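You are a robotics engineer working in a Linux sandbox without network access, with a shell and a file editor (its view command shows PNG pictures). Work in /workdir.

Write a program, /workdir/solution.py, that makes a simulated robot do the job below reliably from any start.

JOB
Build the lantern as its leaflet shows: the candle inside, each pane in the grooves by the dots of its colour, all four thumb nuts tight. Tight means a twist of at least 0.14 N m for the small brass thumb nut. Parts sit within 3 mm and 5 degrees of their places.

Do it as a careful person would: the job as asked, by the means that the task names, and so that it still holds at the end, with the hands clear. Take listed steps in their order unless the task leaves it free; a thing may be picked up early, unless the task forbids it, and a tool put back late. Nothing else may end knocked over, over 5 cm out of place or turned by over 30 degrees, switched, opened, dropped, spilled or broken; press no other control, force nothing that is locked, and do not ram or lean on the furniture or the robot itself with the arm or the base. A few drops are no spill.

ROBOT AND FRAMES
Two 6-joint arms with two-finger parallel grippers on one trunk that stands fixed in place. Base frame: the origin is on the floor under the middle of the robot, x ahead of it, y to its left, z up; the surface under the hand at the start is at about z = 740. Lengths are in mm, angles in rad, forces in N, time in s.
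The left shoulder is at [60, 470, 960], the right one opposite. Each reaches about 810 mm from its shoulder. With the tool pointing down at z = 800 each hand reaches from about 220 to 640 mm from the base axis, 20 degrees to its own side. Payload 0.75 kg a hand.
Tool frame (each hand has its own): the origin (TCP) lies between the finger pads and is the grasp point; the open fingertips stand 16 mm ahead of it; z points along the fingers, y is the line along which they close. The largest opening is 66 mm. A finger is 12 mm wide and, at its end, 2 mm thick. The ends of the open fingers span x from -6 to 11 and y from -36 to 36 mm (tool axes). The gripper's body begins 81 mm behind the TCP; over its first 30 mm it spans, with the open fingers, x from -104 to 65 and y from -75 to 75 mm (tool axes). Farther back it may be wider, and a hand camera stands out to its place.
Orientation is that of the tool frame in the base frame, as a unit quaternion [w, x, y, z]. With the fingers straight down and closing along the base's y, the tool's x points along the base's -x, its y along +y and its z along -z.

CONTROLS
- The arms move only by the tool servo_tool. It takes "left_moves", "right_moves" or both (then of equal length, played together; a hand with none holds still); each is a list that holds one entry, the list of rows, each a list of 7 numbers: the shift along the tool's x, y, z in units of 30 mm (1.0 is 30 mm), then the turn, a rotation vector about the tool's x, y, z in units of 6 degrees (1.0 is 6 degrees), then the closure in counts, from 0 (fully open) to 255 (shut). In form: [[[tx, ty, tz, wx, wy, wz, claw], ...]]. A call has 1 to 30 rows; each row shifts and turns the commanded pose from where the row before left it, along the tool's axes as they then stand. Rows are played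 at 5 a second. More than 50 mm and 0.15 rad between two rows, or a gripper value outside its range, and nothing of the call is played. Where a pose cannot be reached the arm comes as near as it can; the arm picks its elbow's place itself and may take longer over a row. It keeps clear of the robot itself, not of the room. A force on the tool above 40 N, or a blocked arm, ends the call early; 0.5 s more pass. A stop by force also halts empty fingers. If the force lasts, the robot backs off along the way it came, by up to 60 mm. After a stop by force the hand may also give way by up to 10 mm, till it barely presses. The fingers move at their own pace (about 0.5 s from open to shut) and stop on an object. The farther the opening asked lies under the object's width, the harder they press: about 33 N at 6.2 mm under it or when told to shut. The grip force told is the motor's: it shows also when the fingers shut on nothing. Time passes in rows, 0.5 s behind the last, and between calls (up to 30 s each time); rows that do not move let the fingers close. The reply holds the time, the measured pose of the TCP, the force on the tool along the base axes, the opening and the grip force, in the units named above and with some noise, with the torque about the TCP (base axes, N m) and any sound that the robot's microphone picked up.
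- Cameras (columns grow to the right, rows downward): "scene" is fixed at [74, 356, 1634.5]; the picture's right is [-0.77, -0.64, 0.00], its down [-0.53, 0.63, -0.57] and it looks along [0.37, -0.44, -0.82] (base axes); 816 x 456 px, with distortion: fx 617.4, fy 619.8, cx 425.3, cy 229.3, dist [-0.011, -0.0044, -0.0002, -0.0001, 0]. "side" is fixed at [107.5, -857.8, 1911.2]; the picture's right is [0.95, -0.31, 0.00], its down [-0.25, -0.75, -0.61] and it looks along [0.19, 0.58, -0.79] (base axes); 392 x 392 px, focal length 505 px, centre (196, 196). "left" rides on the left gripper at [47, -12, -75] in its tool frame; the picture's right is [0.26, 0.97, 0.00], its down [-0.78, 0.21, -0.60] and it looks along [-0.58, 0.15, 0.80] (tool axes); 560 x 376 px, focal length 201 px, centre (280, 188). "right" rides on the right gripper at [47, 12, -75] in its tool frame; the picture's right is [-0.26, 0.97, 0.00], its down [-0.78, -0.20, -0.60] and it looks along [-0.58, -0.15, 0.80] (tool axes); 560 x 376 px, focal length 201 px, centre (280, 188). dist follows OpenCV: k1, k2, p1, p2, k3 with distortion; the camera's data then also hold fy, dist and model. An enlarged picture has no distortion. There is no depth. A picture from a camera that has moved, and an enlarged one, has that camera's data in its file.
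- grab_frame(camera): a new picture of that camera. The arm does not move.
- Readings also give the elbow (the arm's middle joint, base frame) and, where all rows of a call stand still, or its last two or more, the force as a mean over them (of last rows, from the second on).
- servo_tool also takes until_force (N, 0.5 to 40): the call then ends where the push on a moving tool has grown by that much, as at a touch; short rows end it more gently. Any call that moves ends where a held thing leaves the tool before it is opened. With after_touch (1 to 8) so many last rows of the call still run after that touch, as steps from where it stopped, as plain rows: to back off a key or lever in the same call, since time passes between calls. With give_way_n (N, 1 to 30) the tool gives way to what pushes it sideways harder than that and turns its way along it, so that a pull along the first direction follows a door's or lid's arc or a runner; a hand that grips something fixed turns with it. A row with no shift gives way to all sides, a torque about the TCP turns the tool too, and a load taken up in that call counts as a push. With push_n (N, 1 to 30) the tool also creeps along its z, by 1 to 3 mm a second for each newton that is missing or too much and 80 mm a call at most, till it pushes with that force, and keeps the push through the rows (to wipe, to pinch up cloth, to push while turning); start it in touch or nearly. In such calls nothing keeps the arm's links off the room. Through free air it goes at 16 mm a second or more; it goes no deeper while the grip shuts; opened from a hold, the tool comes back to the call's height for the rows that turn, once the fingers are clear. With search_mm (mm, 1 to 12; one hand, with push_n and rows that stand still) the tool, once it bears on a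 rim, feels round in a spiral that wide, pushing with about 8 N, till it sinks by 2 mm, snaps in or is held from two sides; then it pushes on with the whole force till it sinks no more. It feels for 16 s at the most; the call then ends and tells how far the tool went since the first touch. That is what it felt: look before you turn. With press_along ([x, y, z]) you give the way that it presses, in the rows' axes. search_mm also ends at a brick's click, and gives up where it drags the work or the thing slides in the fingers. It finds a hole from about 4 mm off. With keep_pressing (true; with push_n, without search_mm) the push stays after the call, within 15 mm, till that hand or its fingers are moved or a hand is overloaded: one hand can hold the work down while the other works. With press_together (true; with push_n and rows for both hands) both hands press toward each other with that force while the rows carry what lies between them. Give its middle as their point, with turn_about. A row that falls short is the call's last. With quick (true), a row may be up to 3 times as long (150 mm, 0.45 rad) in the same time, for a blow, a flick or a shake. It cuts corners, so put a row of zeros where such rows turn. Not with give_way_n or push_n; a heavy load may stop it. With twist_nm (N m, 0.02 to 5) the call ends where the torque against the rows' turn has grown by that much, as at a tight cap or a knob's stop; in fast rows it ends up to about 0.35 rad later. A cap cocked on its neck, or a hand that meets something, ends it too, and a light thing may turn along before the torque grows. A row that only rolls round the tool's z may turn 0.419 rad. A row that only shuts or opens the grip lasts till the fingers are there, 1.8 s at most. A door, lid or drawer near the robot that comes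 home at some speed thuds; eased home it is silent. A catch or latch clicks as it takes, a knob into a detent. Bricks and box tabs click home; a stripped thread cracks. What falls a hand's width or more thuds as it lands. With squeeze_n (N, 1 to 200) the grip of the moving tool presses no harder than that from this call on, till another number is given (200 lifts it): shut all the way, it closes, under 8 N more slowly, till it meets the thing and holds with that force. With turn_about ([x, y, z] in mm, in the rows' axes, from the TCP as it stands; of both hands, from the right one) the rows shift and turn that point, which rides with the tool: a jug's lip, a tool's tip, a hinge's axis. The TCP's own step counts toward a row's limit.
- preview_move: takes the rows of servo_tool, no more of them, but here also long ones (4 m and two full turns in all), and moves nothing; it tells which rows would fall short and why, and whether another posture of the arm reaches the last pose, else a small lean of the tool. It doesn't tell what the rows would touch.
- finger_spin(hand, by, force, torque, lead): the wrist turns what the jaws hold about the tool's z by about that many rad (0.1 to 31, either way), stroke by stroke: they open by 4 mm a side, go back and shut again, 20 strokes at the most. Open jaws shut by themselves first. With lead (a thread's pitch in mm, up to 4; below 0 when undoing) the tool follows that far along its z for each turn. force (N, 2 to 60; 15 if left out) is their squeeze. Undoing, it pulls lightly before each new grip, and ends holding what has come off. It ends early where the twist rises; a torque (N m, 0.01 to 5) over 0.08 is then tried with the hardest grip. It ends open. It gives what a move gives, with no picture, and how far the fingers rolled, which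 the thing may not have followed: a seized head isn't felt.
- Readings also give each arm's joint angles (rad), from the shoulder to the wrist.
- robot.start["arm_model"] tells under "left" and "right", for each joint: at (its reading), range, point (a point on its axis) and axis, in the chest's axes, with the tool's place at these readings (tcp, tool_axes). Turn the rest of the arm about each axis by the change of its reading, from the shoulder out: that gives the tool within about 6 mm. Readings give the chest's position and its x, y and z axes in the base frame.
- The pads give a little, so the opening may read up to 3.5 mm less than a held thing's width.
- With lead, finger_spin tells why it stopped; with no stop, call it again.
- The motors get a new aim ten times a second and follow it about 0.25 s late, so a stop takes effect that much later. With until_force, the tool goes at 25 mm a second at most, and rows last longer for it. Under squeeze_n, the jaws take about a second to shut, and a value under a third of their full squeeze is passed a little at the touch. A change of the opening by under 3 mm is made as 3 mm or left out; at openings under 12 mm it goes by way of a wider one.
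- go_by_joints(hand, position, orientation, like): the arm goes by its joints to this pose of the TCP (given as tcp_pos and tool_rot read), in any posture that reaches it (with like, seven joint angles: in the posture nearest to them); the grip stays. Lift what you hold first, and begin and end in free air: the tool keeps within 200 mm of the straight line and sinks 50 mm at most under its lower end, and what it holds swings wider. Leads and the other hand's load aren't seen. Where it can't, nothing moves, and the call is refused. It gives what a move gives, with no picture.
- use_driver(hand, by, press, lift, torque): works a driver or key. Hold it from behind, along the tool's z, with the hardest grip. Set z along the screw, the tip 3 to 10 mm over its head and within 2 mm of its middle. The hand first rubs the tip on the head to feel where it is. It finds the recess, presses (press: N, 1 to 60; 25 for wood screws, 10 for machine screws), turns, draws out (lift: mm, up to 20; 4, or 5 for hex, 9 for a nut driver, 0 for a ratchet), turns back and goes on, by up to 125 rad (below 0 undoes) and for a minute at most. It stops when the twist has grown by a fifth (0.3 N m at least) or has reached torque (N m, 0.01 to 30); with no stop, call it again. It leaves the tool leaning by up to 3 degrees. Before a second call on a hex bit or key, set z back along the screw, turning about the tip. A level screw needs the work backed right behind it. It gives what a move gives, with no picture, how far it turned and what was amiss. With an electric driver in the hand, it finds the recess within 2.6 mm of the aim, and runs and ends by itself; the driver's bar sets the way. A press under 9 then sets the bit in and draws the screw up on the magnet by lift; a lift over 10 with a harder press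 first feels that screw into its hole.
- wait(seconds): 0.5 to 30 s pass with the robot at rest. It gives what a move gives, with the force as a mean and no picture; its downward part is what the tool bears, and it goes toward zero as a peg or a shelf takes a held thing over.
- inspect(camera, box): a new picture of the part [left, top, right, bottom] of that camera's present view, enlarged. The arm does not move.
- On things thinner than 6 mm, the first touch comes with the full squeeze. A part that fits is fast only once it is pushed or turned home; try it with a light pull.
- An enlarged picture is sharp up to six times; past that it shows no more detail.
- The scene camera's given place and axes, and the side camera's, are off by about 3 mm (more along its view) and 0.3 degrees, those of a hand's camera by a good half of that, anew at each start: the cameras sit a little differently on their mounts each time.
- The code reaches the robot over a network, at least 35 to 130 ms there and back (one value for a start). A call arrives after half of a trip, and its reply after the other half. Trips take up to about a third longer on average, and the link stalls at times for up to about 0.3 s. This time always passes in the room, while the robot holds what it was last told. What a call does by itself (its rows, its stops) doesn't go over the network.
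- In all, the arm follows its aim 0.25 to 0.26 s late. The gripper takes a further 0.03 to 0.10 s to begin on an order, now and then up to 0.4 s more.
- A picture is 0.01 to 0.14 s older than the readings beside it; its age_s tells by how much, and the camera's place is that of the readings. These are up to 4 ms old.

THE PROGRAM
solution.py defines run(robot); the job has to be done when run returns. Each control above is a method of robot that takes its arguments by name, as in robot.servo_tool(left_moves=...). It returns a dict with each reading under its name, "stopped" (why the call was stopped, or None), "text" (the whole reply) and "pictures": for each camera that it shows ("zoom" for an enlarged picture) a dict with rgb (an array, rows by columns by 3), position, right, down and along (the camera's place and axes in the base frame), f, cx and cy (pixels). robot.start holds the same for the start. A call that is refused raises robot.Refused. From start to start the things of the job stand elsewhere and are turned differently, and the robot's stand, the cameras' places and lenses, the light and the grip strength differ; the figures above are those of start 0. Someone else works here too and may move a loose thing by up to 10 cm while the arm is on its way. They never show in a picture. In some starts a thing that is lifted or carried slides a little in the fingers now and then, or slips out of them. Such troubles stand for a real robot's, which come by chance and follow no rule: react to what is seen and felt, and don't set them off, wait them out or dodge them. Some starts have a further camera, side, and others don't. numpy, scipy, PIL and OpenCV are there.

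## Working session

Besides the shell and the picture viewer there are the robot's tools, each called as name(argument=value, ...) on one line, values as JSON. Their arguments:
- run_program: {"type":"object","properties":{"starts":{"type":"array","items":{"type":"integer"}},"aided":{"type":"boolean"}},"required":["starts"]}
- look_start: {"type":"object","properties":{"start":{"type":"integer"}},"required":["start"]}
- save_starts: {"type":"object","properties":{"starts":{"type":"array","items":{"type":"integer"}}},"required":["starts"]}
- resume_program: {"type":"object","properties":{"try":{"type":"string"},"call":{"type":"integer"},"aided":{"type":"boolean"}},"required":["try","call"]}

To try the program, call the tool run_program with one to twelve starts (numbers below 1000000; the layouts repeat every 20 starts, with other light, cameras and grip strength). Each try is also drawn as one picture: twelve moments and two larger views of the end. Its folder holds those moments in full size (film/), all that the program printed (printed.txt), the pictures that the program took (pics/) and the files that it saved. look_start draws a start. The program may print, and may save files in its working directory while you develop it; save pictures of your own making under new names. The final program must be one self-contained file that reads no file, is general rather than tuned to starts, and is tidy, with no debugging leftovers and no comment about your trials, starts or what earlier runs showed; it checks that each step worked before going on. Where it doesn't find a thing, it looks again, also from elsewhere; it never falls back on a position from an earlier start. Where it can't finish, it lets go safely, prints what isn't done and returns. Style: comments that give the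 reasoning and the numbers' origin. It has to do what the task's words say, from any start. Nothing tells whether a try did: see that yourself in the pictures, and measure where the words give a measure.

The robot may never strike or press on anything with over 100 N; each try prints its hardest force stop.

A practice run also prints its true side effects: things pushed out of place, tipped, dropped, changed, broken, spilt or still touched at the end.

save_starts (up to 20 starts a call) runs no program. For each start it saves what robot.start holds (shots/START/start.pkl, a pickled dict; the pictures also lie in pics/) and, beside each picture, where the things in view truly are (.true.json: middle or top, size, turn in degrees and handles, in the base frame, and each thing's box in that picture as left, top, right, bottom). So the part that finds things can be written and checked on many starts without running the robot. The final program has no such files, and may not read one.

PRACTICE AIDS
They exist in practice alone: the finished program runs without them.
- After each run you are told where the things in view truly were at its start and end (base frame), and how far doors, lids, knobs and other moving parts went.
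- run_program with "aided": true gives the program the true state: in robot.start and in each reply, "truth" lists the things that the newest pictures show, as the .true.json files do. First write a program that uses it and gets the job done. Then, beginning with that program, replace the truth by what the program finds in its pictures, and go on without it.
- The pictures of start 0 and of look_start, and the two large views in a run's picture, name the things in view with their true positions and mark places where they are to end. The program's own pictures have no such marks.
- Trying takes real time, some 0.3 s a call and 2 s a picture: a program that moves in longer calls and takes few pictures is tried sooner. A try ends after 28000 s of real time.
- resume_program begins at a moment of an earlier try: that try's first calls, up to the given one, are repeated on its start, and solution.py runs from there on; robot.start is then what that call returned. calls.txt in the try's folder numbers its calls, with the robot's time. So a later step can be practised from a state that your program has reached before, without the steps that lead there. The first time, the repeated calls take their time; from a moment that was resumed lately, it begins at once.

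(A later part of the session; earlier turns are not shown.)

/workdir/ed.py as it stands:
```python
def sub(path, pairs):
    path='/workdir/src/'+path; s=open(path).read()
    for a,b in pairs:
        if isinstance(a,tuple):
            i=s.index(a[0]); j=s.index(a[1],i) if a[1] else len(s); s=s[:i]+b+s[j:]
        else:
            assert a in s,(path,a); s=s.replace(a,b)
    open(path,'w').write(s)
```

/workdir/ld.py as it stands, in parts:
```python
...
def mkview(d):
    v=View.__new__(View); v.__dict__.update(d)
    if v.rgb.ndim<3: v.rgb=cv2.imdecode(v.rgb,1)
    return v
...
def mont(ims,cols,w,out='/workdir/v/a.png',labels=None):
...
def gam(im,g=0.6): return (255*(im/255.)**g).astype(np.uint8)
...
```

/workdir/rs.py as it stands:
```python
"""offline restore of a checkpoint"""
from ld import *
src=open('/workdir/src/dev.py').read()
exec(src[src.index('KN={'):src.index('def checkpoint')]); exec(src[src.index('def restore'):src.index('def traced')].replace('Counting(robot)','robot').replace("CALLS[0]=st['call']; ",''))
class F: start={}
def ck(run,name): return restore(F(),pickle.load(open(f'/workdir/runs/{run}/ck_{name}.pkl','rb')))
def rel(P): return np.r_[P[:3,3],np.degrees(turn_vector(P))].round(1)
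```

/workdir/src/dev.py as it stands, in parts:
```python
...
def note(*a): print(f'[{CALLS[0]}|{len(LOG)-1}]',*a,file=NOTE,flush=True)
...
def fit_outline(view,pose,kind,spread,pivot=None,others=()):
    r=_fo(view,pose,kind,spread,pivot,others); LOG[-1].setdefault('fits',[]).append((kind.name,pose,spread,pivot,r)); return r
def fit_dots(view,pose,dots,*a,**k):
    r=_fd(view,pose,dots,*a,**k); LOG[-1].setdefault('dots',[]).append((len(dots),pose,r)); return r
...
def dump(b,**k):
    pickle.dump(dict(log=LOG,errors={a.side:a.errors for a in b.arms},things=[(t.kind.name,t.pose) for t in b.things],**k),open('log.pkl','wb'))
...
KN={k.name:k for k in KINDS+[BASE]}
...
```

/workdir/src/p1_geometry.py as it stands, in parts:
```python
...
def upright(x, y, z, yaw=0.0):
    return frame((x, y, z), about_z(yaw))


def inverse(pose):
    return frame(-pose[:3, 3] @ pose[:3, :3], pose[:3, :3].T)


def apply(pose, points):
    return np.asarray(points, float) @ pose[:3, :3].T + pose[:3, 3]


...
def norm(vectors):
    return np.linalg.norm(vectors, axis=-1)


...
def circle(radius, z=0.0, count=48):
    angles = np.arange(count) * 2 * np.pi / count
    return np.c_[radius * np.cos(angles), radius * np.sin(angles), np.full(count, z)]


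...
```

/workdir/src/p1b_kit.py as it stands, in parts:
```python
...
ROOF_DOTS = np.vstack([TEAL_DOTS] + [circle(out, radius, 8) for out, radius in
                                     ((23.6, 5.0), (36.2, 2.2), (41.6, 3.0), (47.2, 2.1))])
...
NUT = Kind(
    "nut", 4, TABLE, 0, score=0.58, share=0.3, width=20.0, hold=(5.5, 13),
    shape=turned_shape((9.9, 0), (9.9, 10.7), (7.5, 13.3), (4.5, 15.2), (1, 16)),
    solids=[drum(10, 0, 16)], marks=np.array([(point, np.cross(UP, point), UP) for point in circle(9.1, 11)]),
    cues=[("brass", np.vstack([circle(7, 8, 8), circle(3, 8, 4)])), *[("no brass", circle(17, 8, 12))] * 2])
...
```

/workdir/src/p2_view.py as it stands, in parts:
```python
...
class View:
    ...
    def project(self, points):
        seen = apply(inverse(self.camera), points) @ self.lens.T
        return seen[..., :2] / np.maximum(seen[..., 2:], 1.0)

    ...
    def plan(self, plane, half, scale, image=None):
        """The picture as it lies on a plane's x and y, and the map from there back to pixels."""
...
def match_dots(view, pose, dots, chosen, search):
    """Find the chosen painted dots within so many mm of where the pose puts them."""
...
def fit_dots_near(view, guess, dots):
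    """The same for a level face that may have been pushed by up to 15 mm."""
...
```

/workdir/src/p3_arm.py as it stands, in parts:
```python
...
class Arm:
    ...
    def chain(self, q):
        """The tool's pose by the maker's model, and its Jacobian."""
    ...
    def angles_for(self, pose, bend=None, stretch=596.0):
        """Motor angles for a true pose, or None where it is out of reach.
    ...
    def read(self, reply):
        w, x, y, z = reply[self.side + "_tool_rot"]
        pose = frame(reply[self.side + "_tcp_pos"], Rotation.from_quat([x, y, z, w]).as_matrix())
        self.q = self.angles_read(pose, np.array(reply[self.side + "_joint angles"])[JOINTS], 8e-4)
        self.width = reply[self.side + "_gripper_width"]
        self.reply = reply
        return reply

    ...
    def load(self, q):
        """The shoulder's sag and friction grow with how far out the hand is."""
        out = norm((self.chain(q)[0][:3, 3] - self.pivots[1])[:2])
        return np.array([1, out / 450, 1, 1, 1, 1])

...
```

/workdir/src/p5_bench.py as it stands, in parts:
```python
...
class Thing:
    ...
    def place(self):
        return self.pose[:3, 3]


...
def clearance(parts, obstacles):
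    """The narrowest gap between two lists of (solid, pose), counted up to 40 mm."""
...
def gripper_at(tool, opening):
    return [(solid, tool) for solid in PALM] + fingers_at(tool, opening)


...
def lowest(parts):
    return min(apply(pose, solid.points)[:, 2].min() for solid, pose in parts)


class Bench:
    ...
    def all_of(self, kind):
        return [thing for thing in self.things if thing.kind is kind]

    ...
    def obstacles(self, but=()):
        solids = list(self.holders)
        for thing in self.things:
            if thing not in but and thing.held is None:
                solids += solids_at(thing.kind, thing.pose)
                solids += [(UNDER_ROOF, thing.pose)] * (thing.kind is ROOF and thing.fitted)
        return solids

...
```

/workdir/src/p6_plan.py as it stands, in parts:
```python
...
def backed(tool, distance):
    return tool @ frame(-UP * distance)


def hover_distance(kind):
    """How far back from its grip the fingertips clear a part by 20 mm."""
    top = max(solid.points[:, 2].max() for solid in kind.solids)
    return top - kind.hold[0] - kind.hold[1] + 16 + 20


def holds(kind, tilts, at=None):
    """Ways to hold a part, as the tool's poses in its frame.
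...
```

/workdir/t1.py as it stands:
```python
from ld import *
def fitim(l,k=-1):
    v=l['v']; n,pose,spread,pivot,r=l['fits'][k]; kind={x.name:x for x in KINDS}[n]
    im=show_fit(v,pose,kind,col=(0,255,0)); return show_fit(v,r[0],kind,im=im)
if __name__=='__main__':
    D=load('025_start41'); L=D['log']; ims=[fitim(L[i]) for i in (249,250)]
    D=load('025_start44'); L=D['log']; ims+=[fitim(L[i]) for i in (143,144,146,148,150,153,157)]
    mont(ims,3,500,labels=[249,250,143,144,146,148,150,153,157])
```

```bash
cd /workdir && cat > t4.py <<'E'
from rs import *
from t1 import fitim
ims=[];lab=[]
L=load('036_start65')['log']
for i in (249,250,257):
    print(i,[(round(f[-1][1],2),rel(f[-1][0])[:3]) for f in L[i]['fits']],L[i]['fits'][0][1][:3,3]); ims.append(fitim(L[i])); lab.append(f'65:{i}')
for run,idx in (('036_start67',(193,202,204,215)),('036_start73',(257,258))):
    L=load(run)['log']
    for i in idx:
        l=L[i]; v=l['v']; im=gam(v.rgb).copy()
        if 'dots' in l:
            print(run,i,[d[-1][1] for d in l['dots']],v.camera[:3,3].round(),v.rgb.shape,round(v.f))
            for p in v.project(apply(l['dots'][0][1],np.array([d[:3] if len(d)>3 and np.isscalar(d[0]) else d[0] for d in ROOF_DOTS]))) if False else []: cv2.circle(im,tuple(p.round().astype(int)),2,(255,0,255),-1)
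        ims.append(im); lab.append(f'{run[-2:]}:{i}')
mont(ims,3,480,labels=lab)
E
python3 t4.py; sed -n '/^def fit_dots/,/^def outline/p' src/p2_view.py; grep -n "ROOF_DOTS" -B1 -A6 src/p1b_kit.py | head -40
```

```text
249 [(np.float64(0.58), array([ 333.8, -173.4,  874.8]))] [ 334.59 -174.08  876.  ]
250 [(np.float64(0.4), array([ 329.3, -175.3,  874.5])), (np.float64(0.4), array([ 329.3, -175.3,  874.4]))] [ 333.85 -173.4   876.  ]
257 [(np.float64(0.4), array([ 329.5, -175.2,  874.5])), (np.float64(0.42), array([ 328.9, -175.4,  873.3]))] [ 333.33 -173.14  876.  ]
036_start67 202 [np.int64(12), 0, 0, 0, 0, 0, 0, 0, 0, 0, 0, 0, 0, 0, 0, 0, 0, 0, 0] [ 418. -202.  991.] (376, 560, 3) 340
036_start67 204 [np.int64(9), 0, 0, 0, 0, 0, 0, 0, 0, 0, 0, 0, 0, 0, 0, 0, 0, 0, 0] [ 419. -202.  983.] (376, 560, 3) 337
036_start67 215 [np.int64(9), 0, 0, 0, 0, 0, 0, 0, 0, 0, 0, 0, 0, 0, 0, 0, 0, 0, 0] [ 418. -201.  983.] (376, 560, 3) 337
036_start73 257 [0, 0, 0, 0, 0, 0, 0, 0, 0, 0, 0, 0, 0, 0, 0, 0, 0, 0, 0] [ 243. -136. 1045.] (376, 560, 3) 594
036_start73 258 [0, 0, 0, 0, 0, 0, 0, 0, 0, 0, 0, 0, 0, 0, 0, 0, 0, 0, np.int64(19)] [ 242. -136. 1047.] (376, 560, 3) 599
def fit_dots(view, guess, dots, level=False):
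    """The pose of a painted face, and the number of its dots that bear it out.

    The large dots go first, as the small ones stand too close for a wide search.
    A face known to be level needs fewer: its height and lean are then held to what a calibrated arm makes of them.
    """
    hold = 0.1 / np.array([50, 50, 0.5, 0.002, 0.002, 1]) * level
    step = np.zeros(6)
    for search, smallest in ((4.5, 2.9), (3, 2.9), (2, 1.4), (1.5, 0), (1, 0)):
        points, pixels = match_dots(view, nudged(guess, step), dots, dots[:, 2] > smallest, search)
        if len(points) < (2 if level else 6):
            return guess, 0
        fit = least_squares(lambda x: np.r_[(view.project(apply(nudged(guess, x), points)) - pixels).ravel(), x * hold],
                            step, loss="soft_l1", f_scale=0.3, x_scale=[1, 1, 1, .01, .01, .01])
        step = fit.x
    return nudged(guess, step), (norm(fit.fun[:-6].reshape(-1, 2)) < 0.7).sum()


def fit_dots_near(view, guess, dots):
    """The same for a level face that may have been pushed by up to 15 mm."""
    fits = []
    for shift in [np.zeros(3), *circle(6, 0, 6), *circle(12, 0, 12)]:
        fits.append(fit_dots(view, guess @ frame(shift), dots, level=True))
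        if fits[-1][1] > 0.4 * len(dots):
            break
    return max(fits, key=lambda fit: fit[1])


def outline(view, pose, kind, others, count=160):
41-TEAL_DOTS = circle(38, 6.3, 16)[1::2]
42:ROOF_DOTS = np.vstack([TEAL_DOTS] + [circle(out, radius, 8) for out, radius in
43-                                     ((23.6, 5.0), (36.2, 2.2), (41.6, 3.0), (47.2, 2.1))])
44-FLAT = (1, 1, 0)
45-
46-
47-def post_marks():
48-    """Edges inside a post's outline, as (point, direction, normal of the face it is on)."""
--
100-ROOF = Kind(
101:    "roof", 1, TABLE + ROOF_PLATE, np.pi / 2, score=0.12, width=24.0, hold=(8, 12), dots=ROOF_DOTS,
102-    shape=corners((-66, -66, -ROOF_PLATE), (66, 66, 0)),
103-    solids=[block(66, 66, -ROOF_PLATE, 0), drum(12, 0, 28)],
104-    cues=[("teal", np.vstack([TEAL_DOTS * 0.88, TEAL_DOTS * 1.12]) * FLAT),
105-          ("black", four_ways([(56, 56, 0), (56, 38, 0), (38, 56, 0)]))])
106-POST = Kind(
107-    "post", 4, TABLE + 6, np.pi / 2, share=0.6, width=18.0, hold=(78, 0), marks=post_marks(),
```

View /workdir/v/a.png

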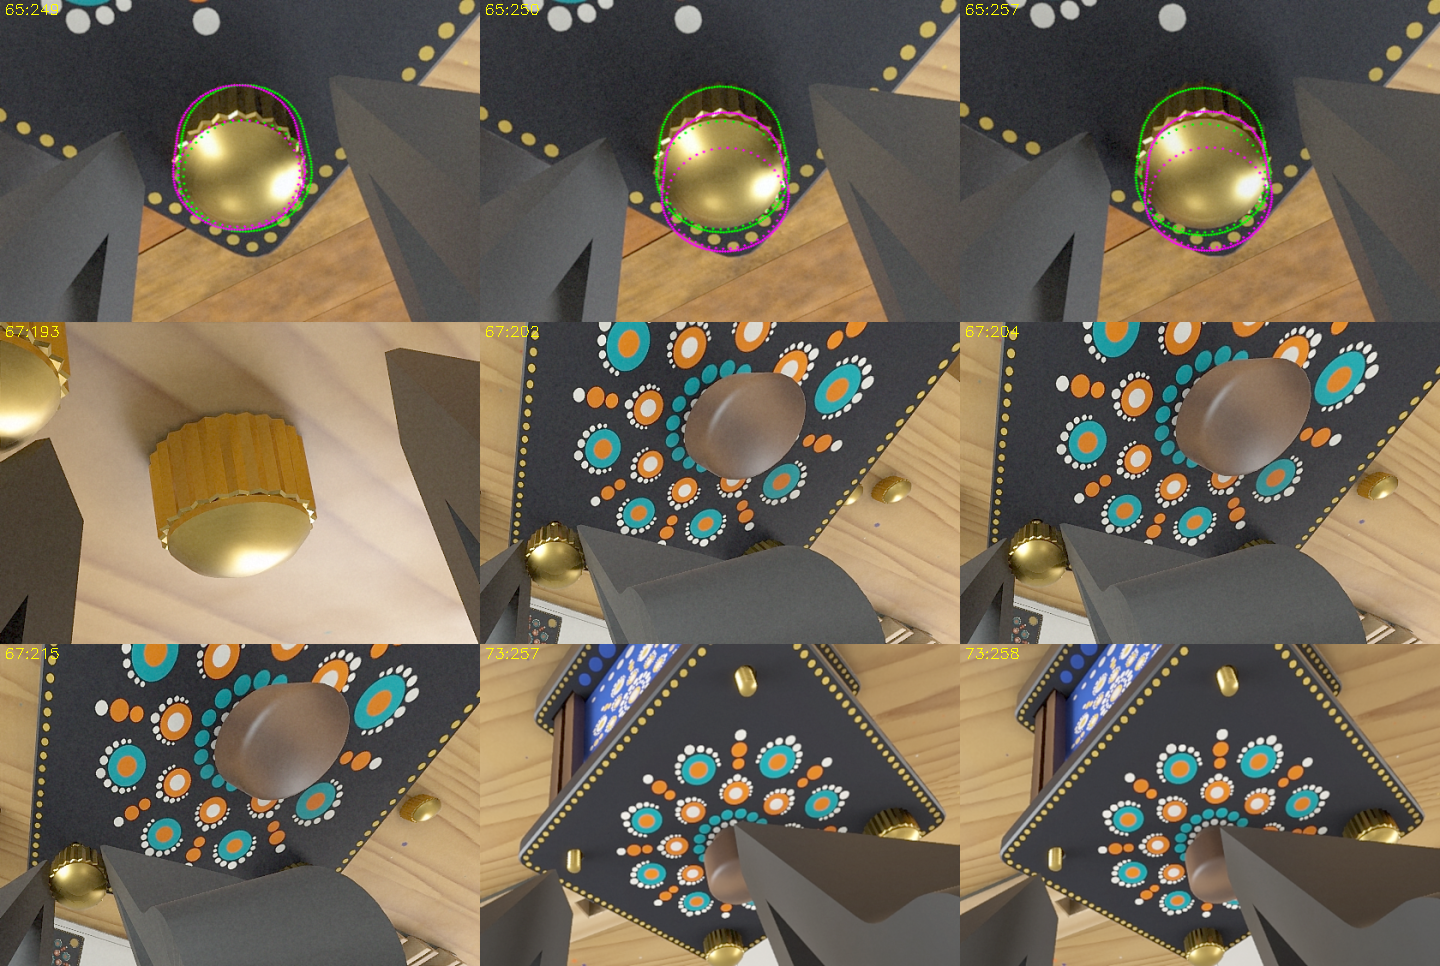

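```bash
cd /workdir && sed -n '/^def match_dots/,/^def fit_dots(/p; /^def outline/,$p' src/p2_view.py; sed -n '/^NUT = /,/^[A-Z]* = /p' src/p1b_kit.py; sed -n 20,41p src/p1b_kit.py
```

```text
def match_dots(view, pose, dots, chosen, search):
    """Find the chosen painted dots within so many mm of where the pose puts them."""
    half, scale = 78, 4
    flat, back = view.plan(pose, half, scale, view.rgb.max(axis=2).astype(np.float32))
    blur = max(0.7, 0.6 * scale / view.scale_at(pose[:3, 3]))
    model = cv2.GaussianBlur(draw_dots(dots, half, scale), (0, 0), blur)
    points, pixels, m = [], [], int(search * scale)
    for x, y, radius in dots[chosen]:
        place = (np.array([x, y]) + half) * scale
        (u, v), w = place.round().astype(int), int((radius + 1.3) * scale)
        score = cv2.matchTemplate(flat[v - w - m:v + w + m + 1, u - w - m:u + w + m + 1],
                                  model[v - w:v + w + 1, u - w:u + w + 1], cv2.TM_CCOEFF_NORMED)
        row, column = np.unravel_index(score.argmax(), score.shape)
        if score[row, column] > 0.8 and 0 < min(row, column) and max(row, column) < 2 * m:
            place += [column - m + peak_shift(*score[row, column - 1:column + 2]),
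                      row - m + peak_shift(*score[row - 1:row + 2, column])]
            pixel = back @ [*place, 1]
            points.append((x, y, 0))
            pixels.append(pixel[:2] / pixel[2])
    return np.reshape(points, (-1, 3)), np.reshape(pixels, (-1, 2))


def fit_dots(view, guess, dots, level=False):
def outline(view, pose, kind, others, count=160):
    """Visible points on a part's outline and marks, in its own frame, and their normals in the picture."""
    shape = kind.shape
    pixels = view.project(apply(pose, shape))
    first = cv2.convexHull(pixels.astype(np.float32), returnPoints=False)[:, 0]
    second = np.roll(first, -1)
    sides = pixels[second] - pixels[first]
    ends = np.r_[0, np.cumsum(norm(sides))]
    side, share = np.divmod(np.interp((np.arange(count) + 0.5) / count * ends[-1], ends, range(len(ends))), 1)
    side = side.astype(int)
    points = shape[first[side]] + share[:, None] * (shape[second[side]] - shape[first[side]])
    along = sides[side]
    if kind.marks is not None:
        at, way, face = kind.marks.transpose(1, 0, 2)
        facing = (unit(apply(inverse(pose), view.camera[:3, 3]) - at) * face).sum(axis=1) > 0.15
        at, way = at[facing], way[facing]
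        points = np.vstack([points, at])
        along = np.vstack([along, view.project(apply(pose, at + 0.1 * way)) - view.project(apply(pose, at))])
    seen = view.sees(apply(pose, points), others)
    return points[seen], (unit(along)[:, ::-1] * (1, -1))[seen]


def edge_maps(view):
    """For 12 directions, how clearly the colour changes along it at each pixel.

    A value of 1 is a few times the picture's own grain and wood texture.
    """
    image = cv2.GaussianBlur(np.sqrt(view.rgb.astype(np.float32)), (0, 0), 1.2)
    dx, dy = cv2.Sobel(image, -1, 1, 0), cv2.Sobel(image, -1, 0, 1)
    xx, xy, yy = (dx * dx).sum(axis=2), (dx * dy).sum(axis=2), (dy * dy).sum(axis=2)
    grain = 3 * np.sqrt(np.median(xx + yy)) + 0.2
    angles = np.arange(12) * np.pi / 12
    along = np.array([np.sqrt(np.maximum(c * c * xx + 2 * c * s * xy + s * s * yy, 0))
                      for c, s in zip(np.cos(angles), np.sin(angles))], np.float32)
    return np.maximum(along - np.roll(along, 6, axis=0), 0) / np.float32(grain)


def direction_of(normals):
    return np.round(np.arctan2(normals[:, 1], normals[:, 0]) * 12 / np.pi).astype(int) % 12


def fit_outline(view, pose, kind, spread, pivot=None, others=()):
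    """Fit a part's outline to the picture's edges: (pose, share of the outline that was found).

    spread tells how far the pose may be off, as shifts and turns in the axes
    of the pivot, which is the part's own frame if left out. A random search
    that narrows in three rounds comes first, then least squares.
    """
    pivot = pose if pivot is None else pivot
    held, spread, maps = inverse(pivot) @ pose, np.maximum(spread, 1e-6), edge_maps(view)
    scale, chance = view.scale_at(apply(pose, kind.shape.mean(axis=0))), np.random.default_rng(0)
    best = np.zeros((1, 6))
    for count, wide, blur in ((8000, 1, 0.8), (3000, 0.25, 0.45), (2000, 0.08, 0.25)):
        points, normals = outline(view, nudged(pivot, best[0]) @ held, kind, others)
        if len(points) < 25:
            return pose, 0.0
        soft = np.array([cv2.GaussianBlur(m / (m + 1), (0, 0), max(blur * scale, 0.7)) for m in maps])
        soft[:, [0, -1]] = soft[:, :, [0, -1]] = 0
        steps = best[np.arange(count) % len(best)] + chance.normal(size=(count, 6)) * spread * wide
        moved = apply(held, points) @ Rotation.from_rotvec(steps[:, 3:]).inv().as_matrix() + steps[:, None, :3]
        pixels = np.clip(view.project(apply(pivot, moved)).round(), 0, view.size - 1).astype(int)
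        score = soft[direction_of(normals), pixels[..., 1], pixels[..., 0]].mean(axis=1)
        best = steps[np.argsort(-score * (1 - 0.01 * norm(steps / spread) ** 2))[:40]]
    step = best[0]
    for reach in (0.8, 0.5, 0.3):
        points, normals = outline(view, nudged(pivot, step) @ held, kind, others)
        if len(points) < 25:
            return pose, 0.0
        pixels = view.project(apply(nudged(pivot, step) @ held, points))
        offsets = np.linspace(-1, 1, 21) * max(reach * scale, 2)
        across = pixels[:, None] + normals[:, None] * offsets[:, None]
        layers = np.broadcast_to(direction_of(normals)[:, None], across.shape[:2])
        profile = ndimage.map_coordinates(maps, [layers, across[..., 1], across[..., 0]], order=1)
        top = profile.argmax(axis=1)
        strength = profile.max(axis=1) * (top % 20 > 0)
        edges, weight = pixels + normals * offsets[top, None], np.sqrt(strength / (strength + 1))

        def misses(trial):
            off = ((view.project(apply(nudged(pivot, trial) @ held, points)) - edges) * normals).sum(axis=1)
            return np.r_[off * weight, trial / spread]

        fit = least_squares(misses, step, loss="soft_l1", x_scale=spread)
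        step = fit.x
    found = (abs(fit.fun[:-6]) < max(0.25 * scale, 1) * weight) & (strength > 0.4)
    return nudged(pivot, step) @ held, found.mean()


NUT = Kind(
    "nut", 4, TABLE, 0, score=0.58, share=0.3, width=20.0, hold=(5.5, 13),
    shape=turned_shape((9.9, 0), (9.9, 10.7), (7.5, 13.3), (4.5, 15.2), (1, 16)),
    solids=[drum(10, 0, 16)], marks=np.array([(point, np.cross(UP, point), UP) for point in circle(9.1, 11)]),
    cues=[("brass", np.vstack([circle(7, 8, 8), circle(3, 8, 4)])), *[("no brass", circle(17, 8, 12))] * 2])
CANDLE = Kind(
def four_ways(points):
    """The points, and the same turned by one, two and three right angles."""
    return np.vstack([np.asarray(points, float) @ about_z(k * np.pi / 2).T for k in range(4)])


def border_dots():
    """125 gold dots, evenly spread along a square of 126 mm with 3 mm corners."""
    straight, dots = 120, []
    quarter = straight + 1.5 * np.pi
    for k in range(125):
        side, way = divmod(k * 4 * quarter / 125, quarter)
        arc = max(way - straight, 0) / 3
        spot = (60 + 3 * np.cos(arc), min(way, straight) - 60 + 3 * np.sin(arc), 1.2)
        dots.append(about_z(side * np.pi / 2) @ spot)
    return dots


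# A dot is (x, y, radius). SIDE_DOTS has the eight coloured ones of each side of the base.
SIDE_DOTS = four_ways([(35, 0, 5.2)] + [(55.5, 9.5 * k, 5 - 0.65 * abs(k))
                                        for k in range(-3, 4)]).reshape(4, 8, 3)
BASE_DOTS = np.vstack([circle(25.5, 1.5, 28), *SIDE_DOTS, border_dots()])
TEAL_DOTS = circle(38, 6.3, 16)[1::2]
```

```bash
cd /workdir && cat > t4.py <<'E'
from rs import *
L=load('036_start67')['log']; ims=[]
for i in (202,204):
    l=L[i]; v=l['v']; pose=l['dots'][0][-1][0]
    for search,small in ((4.5,2.9),(1,0)):
        pts,pix=match_dots(v,pose,ROOF_DOTS,ROOF_DOTS[:,2]>small,search)
        print(i,len(pts),[(int(np.hypot(*p[:2]).round()),float(r.round(1))) for p,r in zip(pts,norm(v.project(apply(pose,pts))-pix))])
    flat,back=v.plan(pose,78,4,v.rgb); flat=np.ascontiguousarray(flat)
    for x,y,r in ROOF_DOTS: cv2.circle(flat,(int((x+78)*64),int((y+78)*64)),int(r*64),(255,0,255),1,cv2.LINE_AA,4)
    ims.append(flat)
mont(ims,2,624)
import re,glob
C=[]
for f in glob.glob('runs/036_*/note.txt'):
    c=[int(m[1]) for m in re.finditer(r'look_at_roof \[.*?\] \[(\d+)',open(f).read())]; print(f[14:16],sorted(c)[:12],max(c))
E
python3 t4.py
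```

```text
202 5 [(42, 0.1), (42, 0.1), (42, 0.6), (42, 0.2), (42, 0.1)]
202 15 [(36, 0.3), (36, 0.3), (36, 0.4), (36, 0.4), (36, 0.7), (36, 0.7), (42, 0.1), (42, 0.1), (42, 0.6), (42, 0.2), (42, 0.1), (47, 0.4), (47, 0.9), (47, 0.8), (47, 0.8)]
204 5 [(42, 0.0), (42, 0.1), (42, 0.4), (42, 0.4), (42, 0.1)]
204 14 [(36, 0.3), (36, 0.3), (36, 1.1), (36, 0.7), (36, 0.7), (42, 0.0), (42, 0.1), (42, 0.4), (42, 0.4), (42, 0.1), (47, 0.6), (47, 0.5), (47, 0.7), (47, 0.7)]
61 [14, 14, 14, 15, 16, 18, 18, 19, 19, 20, 20, 20] 20
63 [0, 11, 12, 14, 14, 15, 15, 16, 17, 19, 19, 20] 20
73 [0, 11, 12, 12, 12, 13, 13, 13, 14, 15, 16, 17] 20
68 [11, 14, 14, 15, 16, 17, 19, 19, 20, 20, 20, 21] 21
65 [0, 12, 12, 13, 14, 16, 17, 17, 18, 19, 19, 19] 20
60 [12, 13, 14, 15, 18, 19, 19, 19, 19, 20, 20, 20] 22
67 [0, 11, 12, 12, 12, 13, 14, 17, 18, 19, 19, 20] 20
62 [12, 14, 14, 15, 18, 18, 18, 19, 20, 20, 20, 20] 21
69 [13, 14, 14, 14, 15, 15, 15, 16, 18, 19, 19, 19] 20
74 [13, 13, 13, 15, 19, 19, 19, 20, 20, 20, 21, 21] 21
64 [0, 0, 12, 12, 13, 13, 14, 14, 15, 16, 16, 17] 20
66 [0, 12, 13, 14, 16, 16, 18, 18, 18, 18, 19, 19] 19
```

View /workdir/v/a.png

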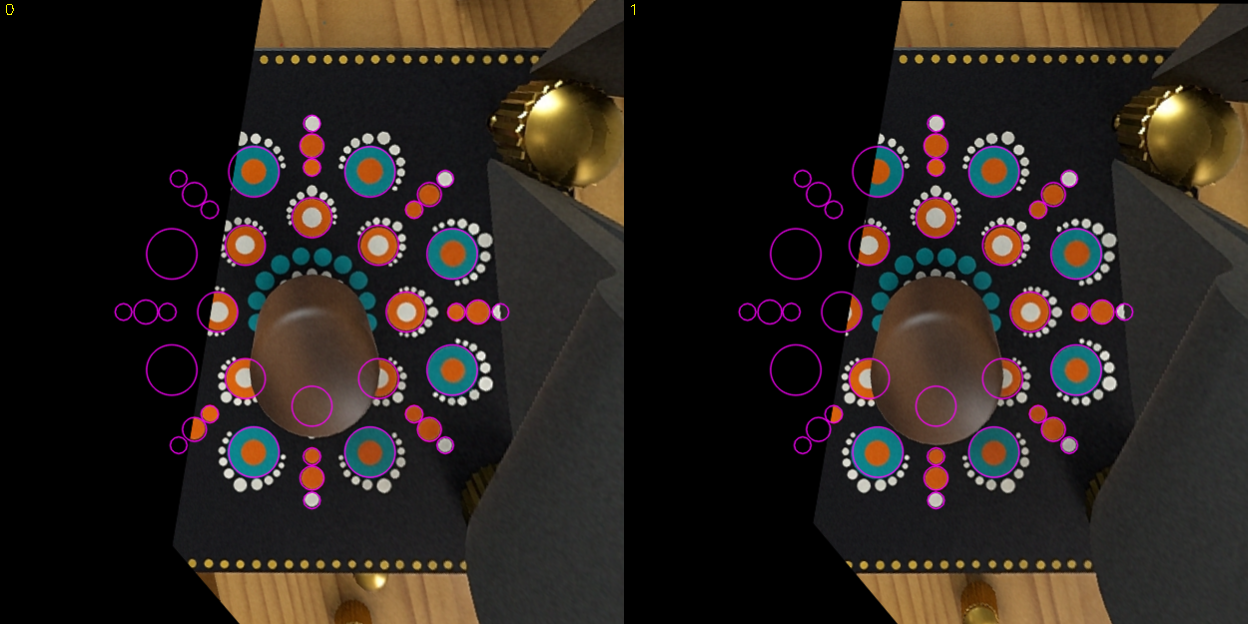

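```bash
cd /workdir && cat > t4.py <<'E'
from rs import *
import glob
NEW=np.vstack([circle(38,3.2,16)[1::2]]+[circle(o,r,8) for o,r in ((36.2,2.2),(41.6,3.0),(47.2,2.1))])
V=[];N=[]
for f in sorted(glob.glob('runs/036_*')):
    D=pickle.load(open(f+'/log.pkl','rb'))
    for i,l in enumerate(D['log']):
        if 'dots' in l and l['dots'][0][0]==40 and 'nut' in l['tag']: V.append((f[-2:],i,l['view'],max(l['dots'],key=lambda d:d[-1][1])[-1],l['dots'][0][1]))
        if 'fits' in l and l['fits'][0][0]=='nut' and np.allclose(l['fits'][0][2][:3],(2,2,.7)): N.append((f[-2:],i,l['view'],l['fits']))
pickle.dump((V,N),open('v/sets.pkl','wb')); print(len(V),len(N))
R={}
for n,i,d,(pose,c),g in V[::2]:
    if c<10: continue
    v=mkview(d); pose,c=fit_dots(v,pose,NEW,True); pts,pix=match_dots(v,pose,NEW,NEW[:,2]>0,1)
    for p,q in zip(pts,pix):
        J=(v.project(apply(pose,p+np.eye(3)[:2]))-v.project(apply(pose,p[None]))).T; e=np.linalg.solve(J,q-v.project(apply(pose,p[None]))[0])
        R.setdefault(round(norm(p),1),[]).append((e@p[:2]/norm(p),np.cross(np.r_[e,0],p)[2]/norm(p)))
for k,e in R.items(): print(k,len(e),np.mean(e,0).round(3),np.std(e,0).round(3))
E
python3 t4.py
```

```text
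171 617
38.0 378 [ 0.15 -0.04] [0.09 0.07]
36.2 501 [0.08 0.01] [0.08 0.06]
41.6 510 [-0.02  0.01] [0.07 0.06]
47.2 482 [-0.14 -0.03] [0.06 0.1 ]
```

```bash
cd /workdir && grep -n "TEAL_DOTS" src/p*.py && python3 - <<'E'
from ed import sub
sub('p1b_kit.py',[(("TEAL_DOTS = ","FLAT = "),'''# The roof's teal dots count by their orange cores, as they are ringed with small dots.
TEAL_DOTS = circle(38.15, 3.2, 16)[1::2]
ROOF_DOTS = np.vstack([TEAL_DOTS, circle(36.3, 2.2, 8), circle(41.6, 3.0, 8), circle(47.05, 2.1, 8)])
''')])
E
cat > t4.py <<'E'
from rs import *
V,N=pickle.load(open('v/sets.pkl','rb'))
C=[]
for n,i,d,(pose,c),g in V:
    p,c2=fit_dots_near(mkview(d),g,ROOF_DOTS); C.append((c2,c,norm((p-pose)[:3,3])))
    if c2<16 or C[-1][2]>.4: print(n,i,c,c2,rel(inverse(pose)@p))
C=np.array(C); print(np.percentile(C,[0,5,50,95,100],axis=0))
sh=np.array([max(f[-1][1] for f in x[3]) for x in N]); print(np.percentile(sh,[0,1,2,5,10,50]), sum(len(x[3])>1 for x in N))
for n,i,d,F in N:
    if max(f[-1][1] for f in F)<.52:
        v=mkview(d); g=F[0][1]; p,s=fit_outline(v,g,NUT,(.8,.8,.5,0,0,0)); print(n,i,[(round(float(f[-1][1]),2),(f[-1][0]-g)[:3,3].round(1).tolist()) for f in F],'narrow',round(s,2),(p-g)[:3,3].round(1))
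E
python3 t4.py
```

```text
src/p1b_kit.py:41:TEAL_DOTS = circle(38, 6.3, 16)[1::2]
src/p1b_kit.py:42:ROOF_DOTS = np.vstack([TEAL_DOTS] + [circle(out, radius, 8) for out, radius in
src/p1b_kit.py:104:    cues=[("teal", np.vstack([TEAL_DOTS * 0.88, TEAL_DOTS * 1.12]) * FLAT),
64 186 13 14 [-0. -0.  0.  0. -0.  0.]
64 244 13 14 [-0.   0.   0.1  0.   0.   0. ]
64 248 12 14 [-0.  -0.  -0.1 -0.1 -0.1  0. ]
64 250 12 14 [-0.   0.   0.1  0.   0.   0. ]
65 171 12 14 [-0.  -0.1  0.3 -0.1  0.1 -0. ]
67 204 9 13 [-0.  -0.1  0.3 -0.1  0.2  0. ]
67 226 11 14 [-0.  -0.1  0.3 -0.1  0.2  0. ]
73 219 11 14 [-0.1  0.   0.3  0.2  0.1  0. ]
73 257 0 23 [  4.8  -7.   -0.2   0.   -0.2 -11.2]
[[13.    0.    0.01]
 [16.   12.    0.02]
 [22.   18.    0.07]
 [27.   20.    0.29]
 [30.   22.    8.51]]
[0.4  0.56 0.57 0.59 0.61 0.65] 4
65 250 [(0.4, [-4.5, -1.9, -1.5]), (0.4, [-4.6, -1.9, -1.6])] narrow 0.62 [ 0.2  0.3 -0.7]
65 257 [(0.4, [-3.8, -2.1, -1.5]), (0.42, [-4.5, -2.3, -2.7])] narrow 0.59 [ 0.5  0.  -1.1]
```

```bash
cd /workdir && sed -n 453,470p runs/036_start67/note.txt | cut -c1-260; sed -n '824,828p' runs/036_start67/calls.txt | cut -c1-300; cat > t4.py <<'E'
from rs import *
b=ck('036_start67','14nut'); L=load('036_start67')['log']; v=L[193]['v']; arm=b.right
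print(rel(v.tool), v.q, norm(apply(v.tool,(0,0,-200))-arm.shoulder))
nut=[t for t in b.all_of(NUT) if norm(t.place[:2]-(380,132))<10][0]
for d in (0,15,30,38):
    t=backed(v.tool,-d); q=arm.angles_for(t,1,606); P,J=arm.chain(q)
    print(d,clearance(gripper_at(t,34),b.obstacles([nut])),lowest(gripper_at(t,34)),norm(apply(t,(0,0,-200))-arm.shoulder).round(), np.linalg.svd(np.linalg.inv(J.T)[:3,:3])[1]*1000)
print(b.left.pose[:3,3])
E
python3 t4.py
```

```text
[826|193] !! servo_tool ['stopped in row 3 (right hand): the force on the tool passed its limit at 40 N (the readings are from after the stop); the commanded pose is now the measured one']
[826|193] TROUBLE 15nut Trouble("the right arm's move ended early: stopped in row 3 (right hand): the force on the tool passed its limit at 40 N (the readings are from after the stop); the commanded pose is now the measured  advance set_nut start_nut take_smal
[831|194] look_at_roof [ 408.1 -147.   761.4   -0.1   -0.   -76.8] [20]
[832|195] look_at_base [ 408.  -146.9  761.9   -0.2   -0.1  -76.8] [72, 17, 4, 4]
[834|196] look_at_roof [ 407.9 -147.   761.7   -0.1   -0.   -76.8] [20]
[835|197] look_at_base [ 408.  -146.9  762.1   -0.2   -0.1  -76.8] [76]
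[835|197] plan_ferry nut [380. 132.] right 34 [ 380. -380.]
[838|198] look_again nut [380.3 131.7] moved 0.3 [0.75]
[838|198] trim [-0.4  0.4  0.1  0.6 -0.5  0.2] -> [-0.4  0.4  0.1  0.6 -0.5  0.2] 0 True
[841|198] trim [ 2.1  1.4  1.5  0.1 -0.3  0.2] -> [-0.4 -0.2 -0.1 -0.3  0.1  0.5] 2 True
[843|198] look_at_load nut at [ 2.5  0.  16.5] foot [ 5.7  0.  21. ] lean [-34.6  -0. ] w 18.5 [0.75]
[846|198] look_at_load nut at [ 2.5  0.  16.5] foot [ 5.7  0.  21. ] lean [-34.6  -0. ] w 18.5 [0.75]
[847|198] height_over -0.3 off [-0.3 -1.  -0.3 -0.1  0.2  0.1] F [-9.5, -4.4, 5.0]
[848|198] height_over -0.3 off [-0.7 -0.5 -0.3 -0.1 -0.1 -0. ] F [-13.7, -4.9, 11.3]
[849|198] height_over -0.4 off [-0.7 -0.5 -0.4 -0.1 -0.1 -0. ] F [0.8, 1.3, 14.4]
[853|199] look_again nut [ 381.4 -377.6] moved 2.8 [0.7]
[856|200] look_again nut [ 381.1 -377.8] moved 0.4 [0.72]
[856|200] trim [ 0.3 -0.9 -0.  -0.   0.3  0. ] -> [ 0.3 -0.9 -0.  -0.   0.3  0. ] 0 True
824 1353.2 s inspect
825 1354.5 s servo_tool
826 1355.8 s servo_tool
827 1356.9 s wait
828 1359.0 s servo_tool
[364.8 103.6 770.3 -84.  126.   24.7] [ 1.06  0.97  1.09  0.15  0.57 -0.22] 545.7845914587016
0 -0.9886236641301744 751.8477399316384 546.0 [8.55 1.83 1.63]
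15 -4.628422701308057 739.164691148099 554.0 [9.19 1.81 1.61]
30 -7.279541140912239 726.4816423645595 563.0 [10.07  1.78  1.59]
38 -8.860177660477312 719.7173496800051 568.0 [10.67  1.77  1.57]
[ 469.77  290.17 1031.37]
```

```bash
cd /workdir && cat > t4.py <<'E'
from rs import *
import glob
for n in (67,60,73):
  for f in sorted(glob.glob(f'runs/036_start{n}/ck_*'),key=lambda f:int(''.join(c for c in f.split('ck_')[1] if c.isdigit())))[9::2]:
    b=ck(f'036_start{n}',f.split('ck_')[1][:-4]); print(n,f.split('ck_')[1][:-4],(b.right.lag*1e3).round().astype(int).tolist())
b=ck('036_start67','14nut'); print([(t.place.round()) for t in b.all_of(NUT)], b.right.errors.round(3))
L=load('036_start67')['log']; print(rel(L[198]['v'].tool),L[198]['v'].q,rel(L[192]['v'].tool))
E
python3 t4.py; grep -n "trim" runs/036_start67/note.txt | sed -n '/\[7[0-9][0-9]|/p;/\[8[012][0-9]|/p' | cut -c1-150
```

```text
67 10blue [[-2, -15, 37, -1, -18, 5], [4, 25, 46, 4, -18, 8]]
67 12red [[-2, -11, 14, -2, -14, -7], [5, 28, 33, -1, 3, 4]]
67 14nut [[-4, -12, -10, -4, -5, -15], [3, 26, 10, 2, 4, -1]]
67 22nut [[-4, 0, -9, -2, -3, -18], [4, 38, 6, 1, 1, -4]]
60 10blue [[2, 4, 3, 0, -9, 2], [7, 41, 14, -2, -1, 10]]
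60 12red [[-2, 7, 8, -2, -9, -3], [5, 40, 19, -2, -2, 6]]
60 14nut [[-1, -9, -3, -4, -8, -14], [5, 32, 10, 4, 2, -6]]
60 16nut [[-2, -13, -5, -7, -8, -13], [4, 21, 11, 5, 0, -3]]
73 10blue [[-4, -3, 4, -3, -10, -4], [3, 36, 18, 3, -3, 3]]
73 12red [[-3, -9, 16, -1, -8, -4], [0, 33, 22, 3, -5, 2]]
73 14nut [[-3, -5, -2, -5, -4, -21], [5, 33, 2, 4, 4, 0]]
73 20nut [[-2, 0, -9, 0, -6, -13], [3, 33, 9, 2, 9, 13]]
[array([380., 132., 740.]), array([380.,  87., 740.]), array([397.,  52., 740.]), array([442., -90., 876.])] [ 0.01  0.01  0.   -0.01 -0.04  0.01 -0.51 -1.86  1.21 -0.   -0.01  0.   -0.8  -0.9  -1.47  0.    0.    0.  ]
[370.  105.4 779.9 -83.1 125.1  25.4] [ 1.05  0.95  1.09  0.16  0.56 -0.23] [ 384.8 -226.   987.8  -84.1  140.9   14.4]
370:[724|184] trim [-3.  -1.3  2.   0.2 -0.4  0. ] -> [-0.3 -0.5 -0.1  0.8 -0.9 -0.1] 3 True
395:[752|186] trim [-2.  -1.   1.6  0.9 -0.9  0. ] -> [ 0.8  0.1  0.5 -0.  -0.1 -0.1] 2 True
408:[770|187] trim [ 0.  -0.9  1.8  0.  -0.   0. ] -> [ 0.5 -0.2  0.8  0.1 -0.3  0.1] 5 True
433:[804|189] trim [ 1.3 -0.4  1.8  0.3 -0.2  0. ] -> [-0.4 -0.1 -0.2 -0.  -0.1  0.2] 8 True
452:[825|193] trim [ 3.3 -0.8  0.3  1.8 -1.1 -0. ] -> [ 0.7  0.2  3.1  1.  -0.   0.7] 1 True
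```

```bash
cd /workdir && cat > t4.py <<'E'
from rs import *
import glob,re
H=[];Z=[]
for f in sorted(glob.glob('runs/036_*')):
    L=pickle.load(open(f+'/log.pkl','rb'))['log']; lines=open(f+'/note.txt').read().split('\n')
    for k,l in enumerate(lines[:-3]):
        m=re.match(r'\[(\d+)\|(\d+)\] look_again (\w+)',l)
        if m and m[3] in('nut','candle','post','roof') and 'trim' in lines[k+1] and 'trim' in lines[k+2]:
            kind=KN[m[3]]; tool=L[int(m[2])]['view']['tool']; tilt=np.arccos(-tool[2,2])
            want=backed(upright(0,0,kind.level)@holds(kind,[tilt])[0],hover_distance(kind))[2,3]
            z=float(re.search(r'trim \[(.*?)\]',lines[k+2])[1].split()[2])
            H.append((tool[2,3]-want,z,tilt,f[-2:],m[1],m[3]))
print(len(H)); A=np.array([h[:3] for h in H])
print(np.percentile(A,[0,2,5,25,50,75,95,100],axis=0).T)
for h in sorted(H)[:10]: print(np.round(h[:3],1),h[3:])
print([ (np.round(h[:3],1).tolist(),h[5]) for h in sorted(H,key=lambda h:-h[1])[:10]])
E
python3 t4.py
```

```text
200
[[-17.92 -12.37  -7.99  -2.47  -0.66   0.71   2.77   8.88]
 [ -5.5   -4.1   -3.6   -2.4   -1.5   -0.18   1.9    3.1 ]
 [  0.     0.     0.     0.     0.01   0.19   0.59   0.61]]
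[-17.9   2.2   0.4] ('74', '810', 'nut')
[-16.9   2.1   0.4] ('68', '726', 'nut')
[-15.2   2.1   0. ] ('69', '1139', 'nut')
[-12.8   2.5   0. ] ('74', '1207', 'nut')
[-12.4   1.9   0.2] ('68', '853', 'nut')
[-12.    3.1   0. ] ('65', '920', 'nut')
[-10.7   1.4   0.4] ('67', '1173', 'nut')
[-9.2 -2.2  0. ] ('73', '1641', 'nut')
[-8.5  1.5  0.6] ('67', '838', 'nut')
[-8.5 -2.8  0.6] ('64', '1365', 'nut')
[([-12.0, 3.1, 0.0], 'nut'), ([-3.7, 2.5, 0.0], 'nut'), ([-12.8, 2.5, 0.0], 'nut'), ([-0.5, 2.2, 0.6], 'nut'), ([-17.9, 2.2, 0.4], 'nut'), ([-1.6, 2.1, 0.4], 'nut'), ([-16.9, 2.1, 0.4], 'nut'), ([-5.9, 2.1, 0.0], 'nut'), ([-15.2, 2.1, 0.0], 'nut'), ([-5.1, 1.9, 0.0], 'nut')]
```

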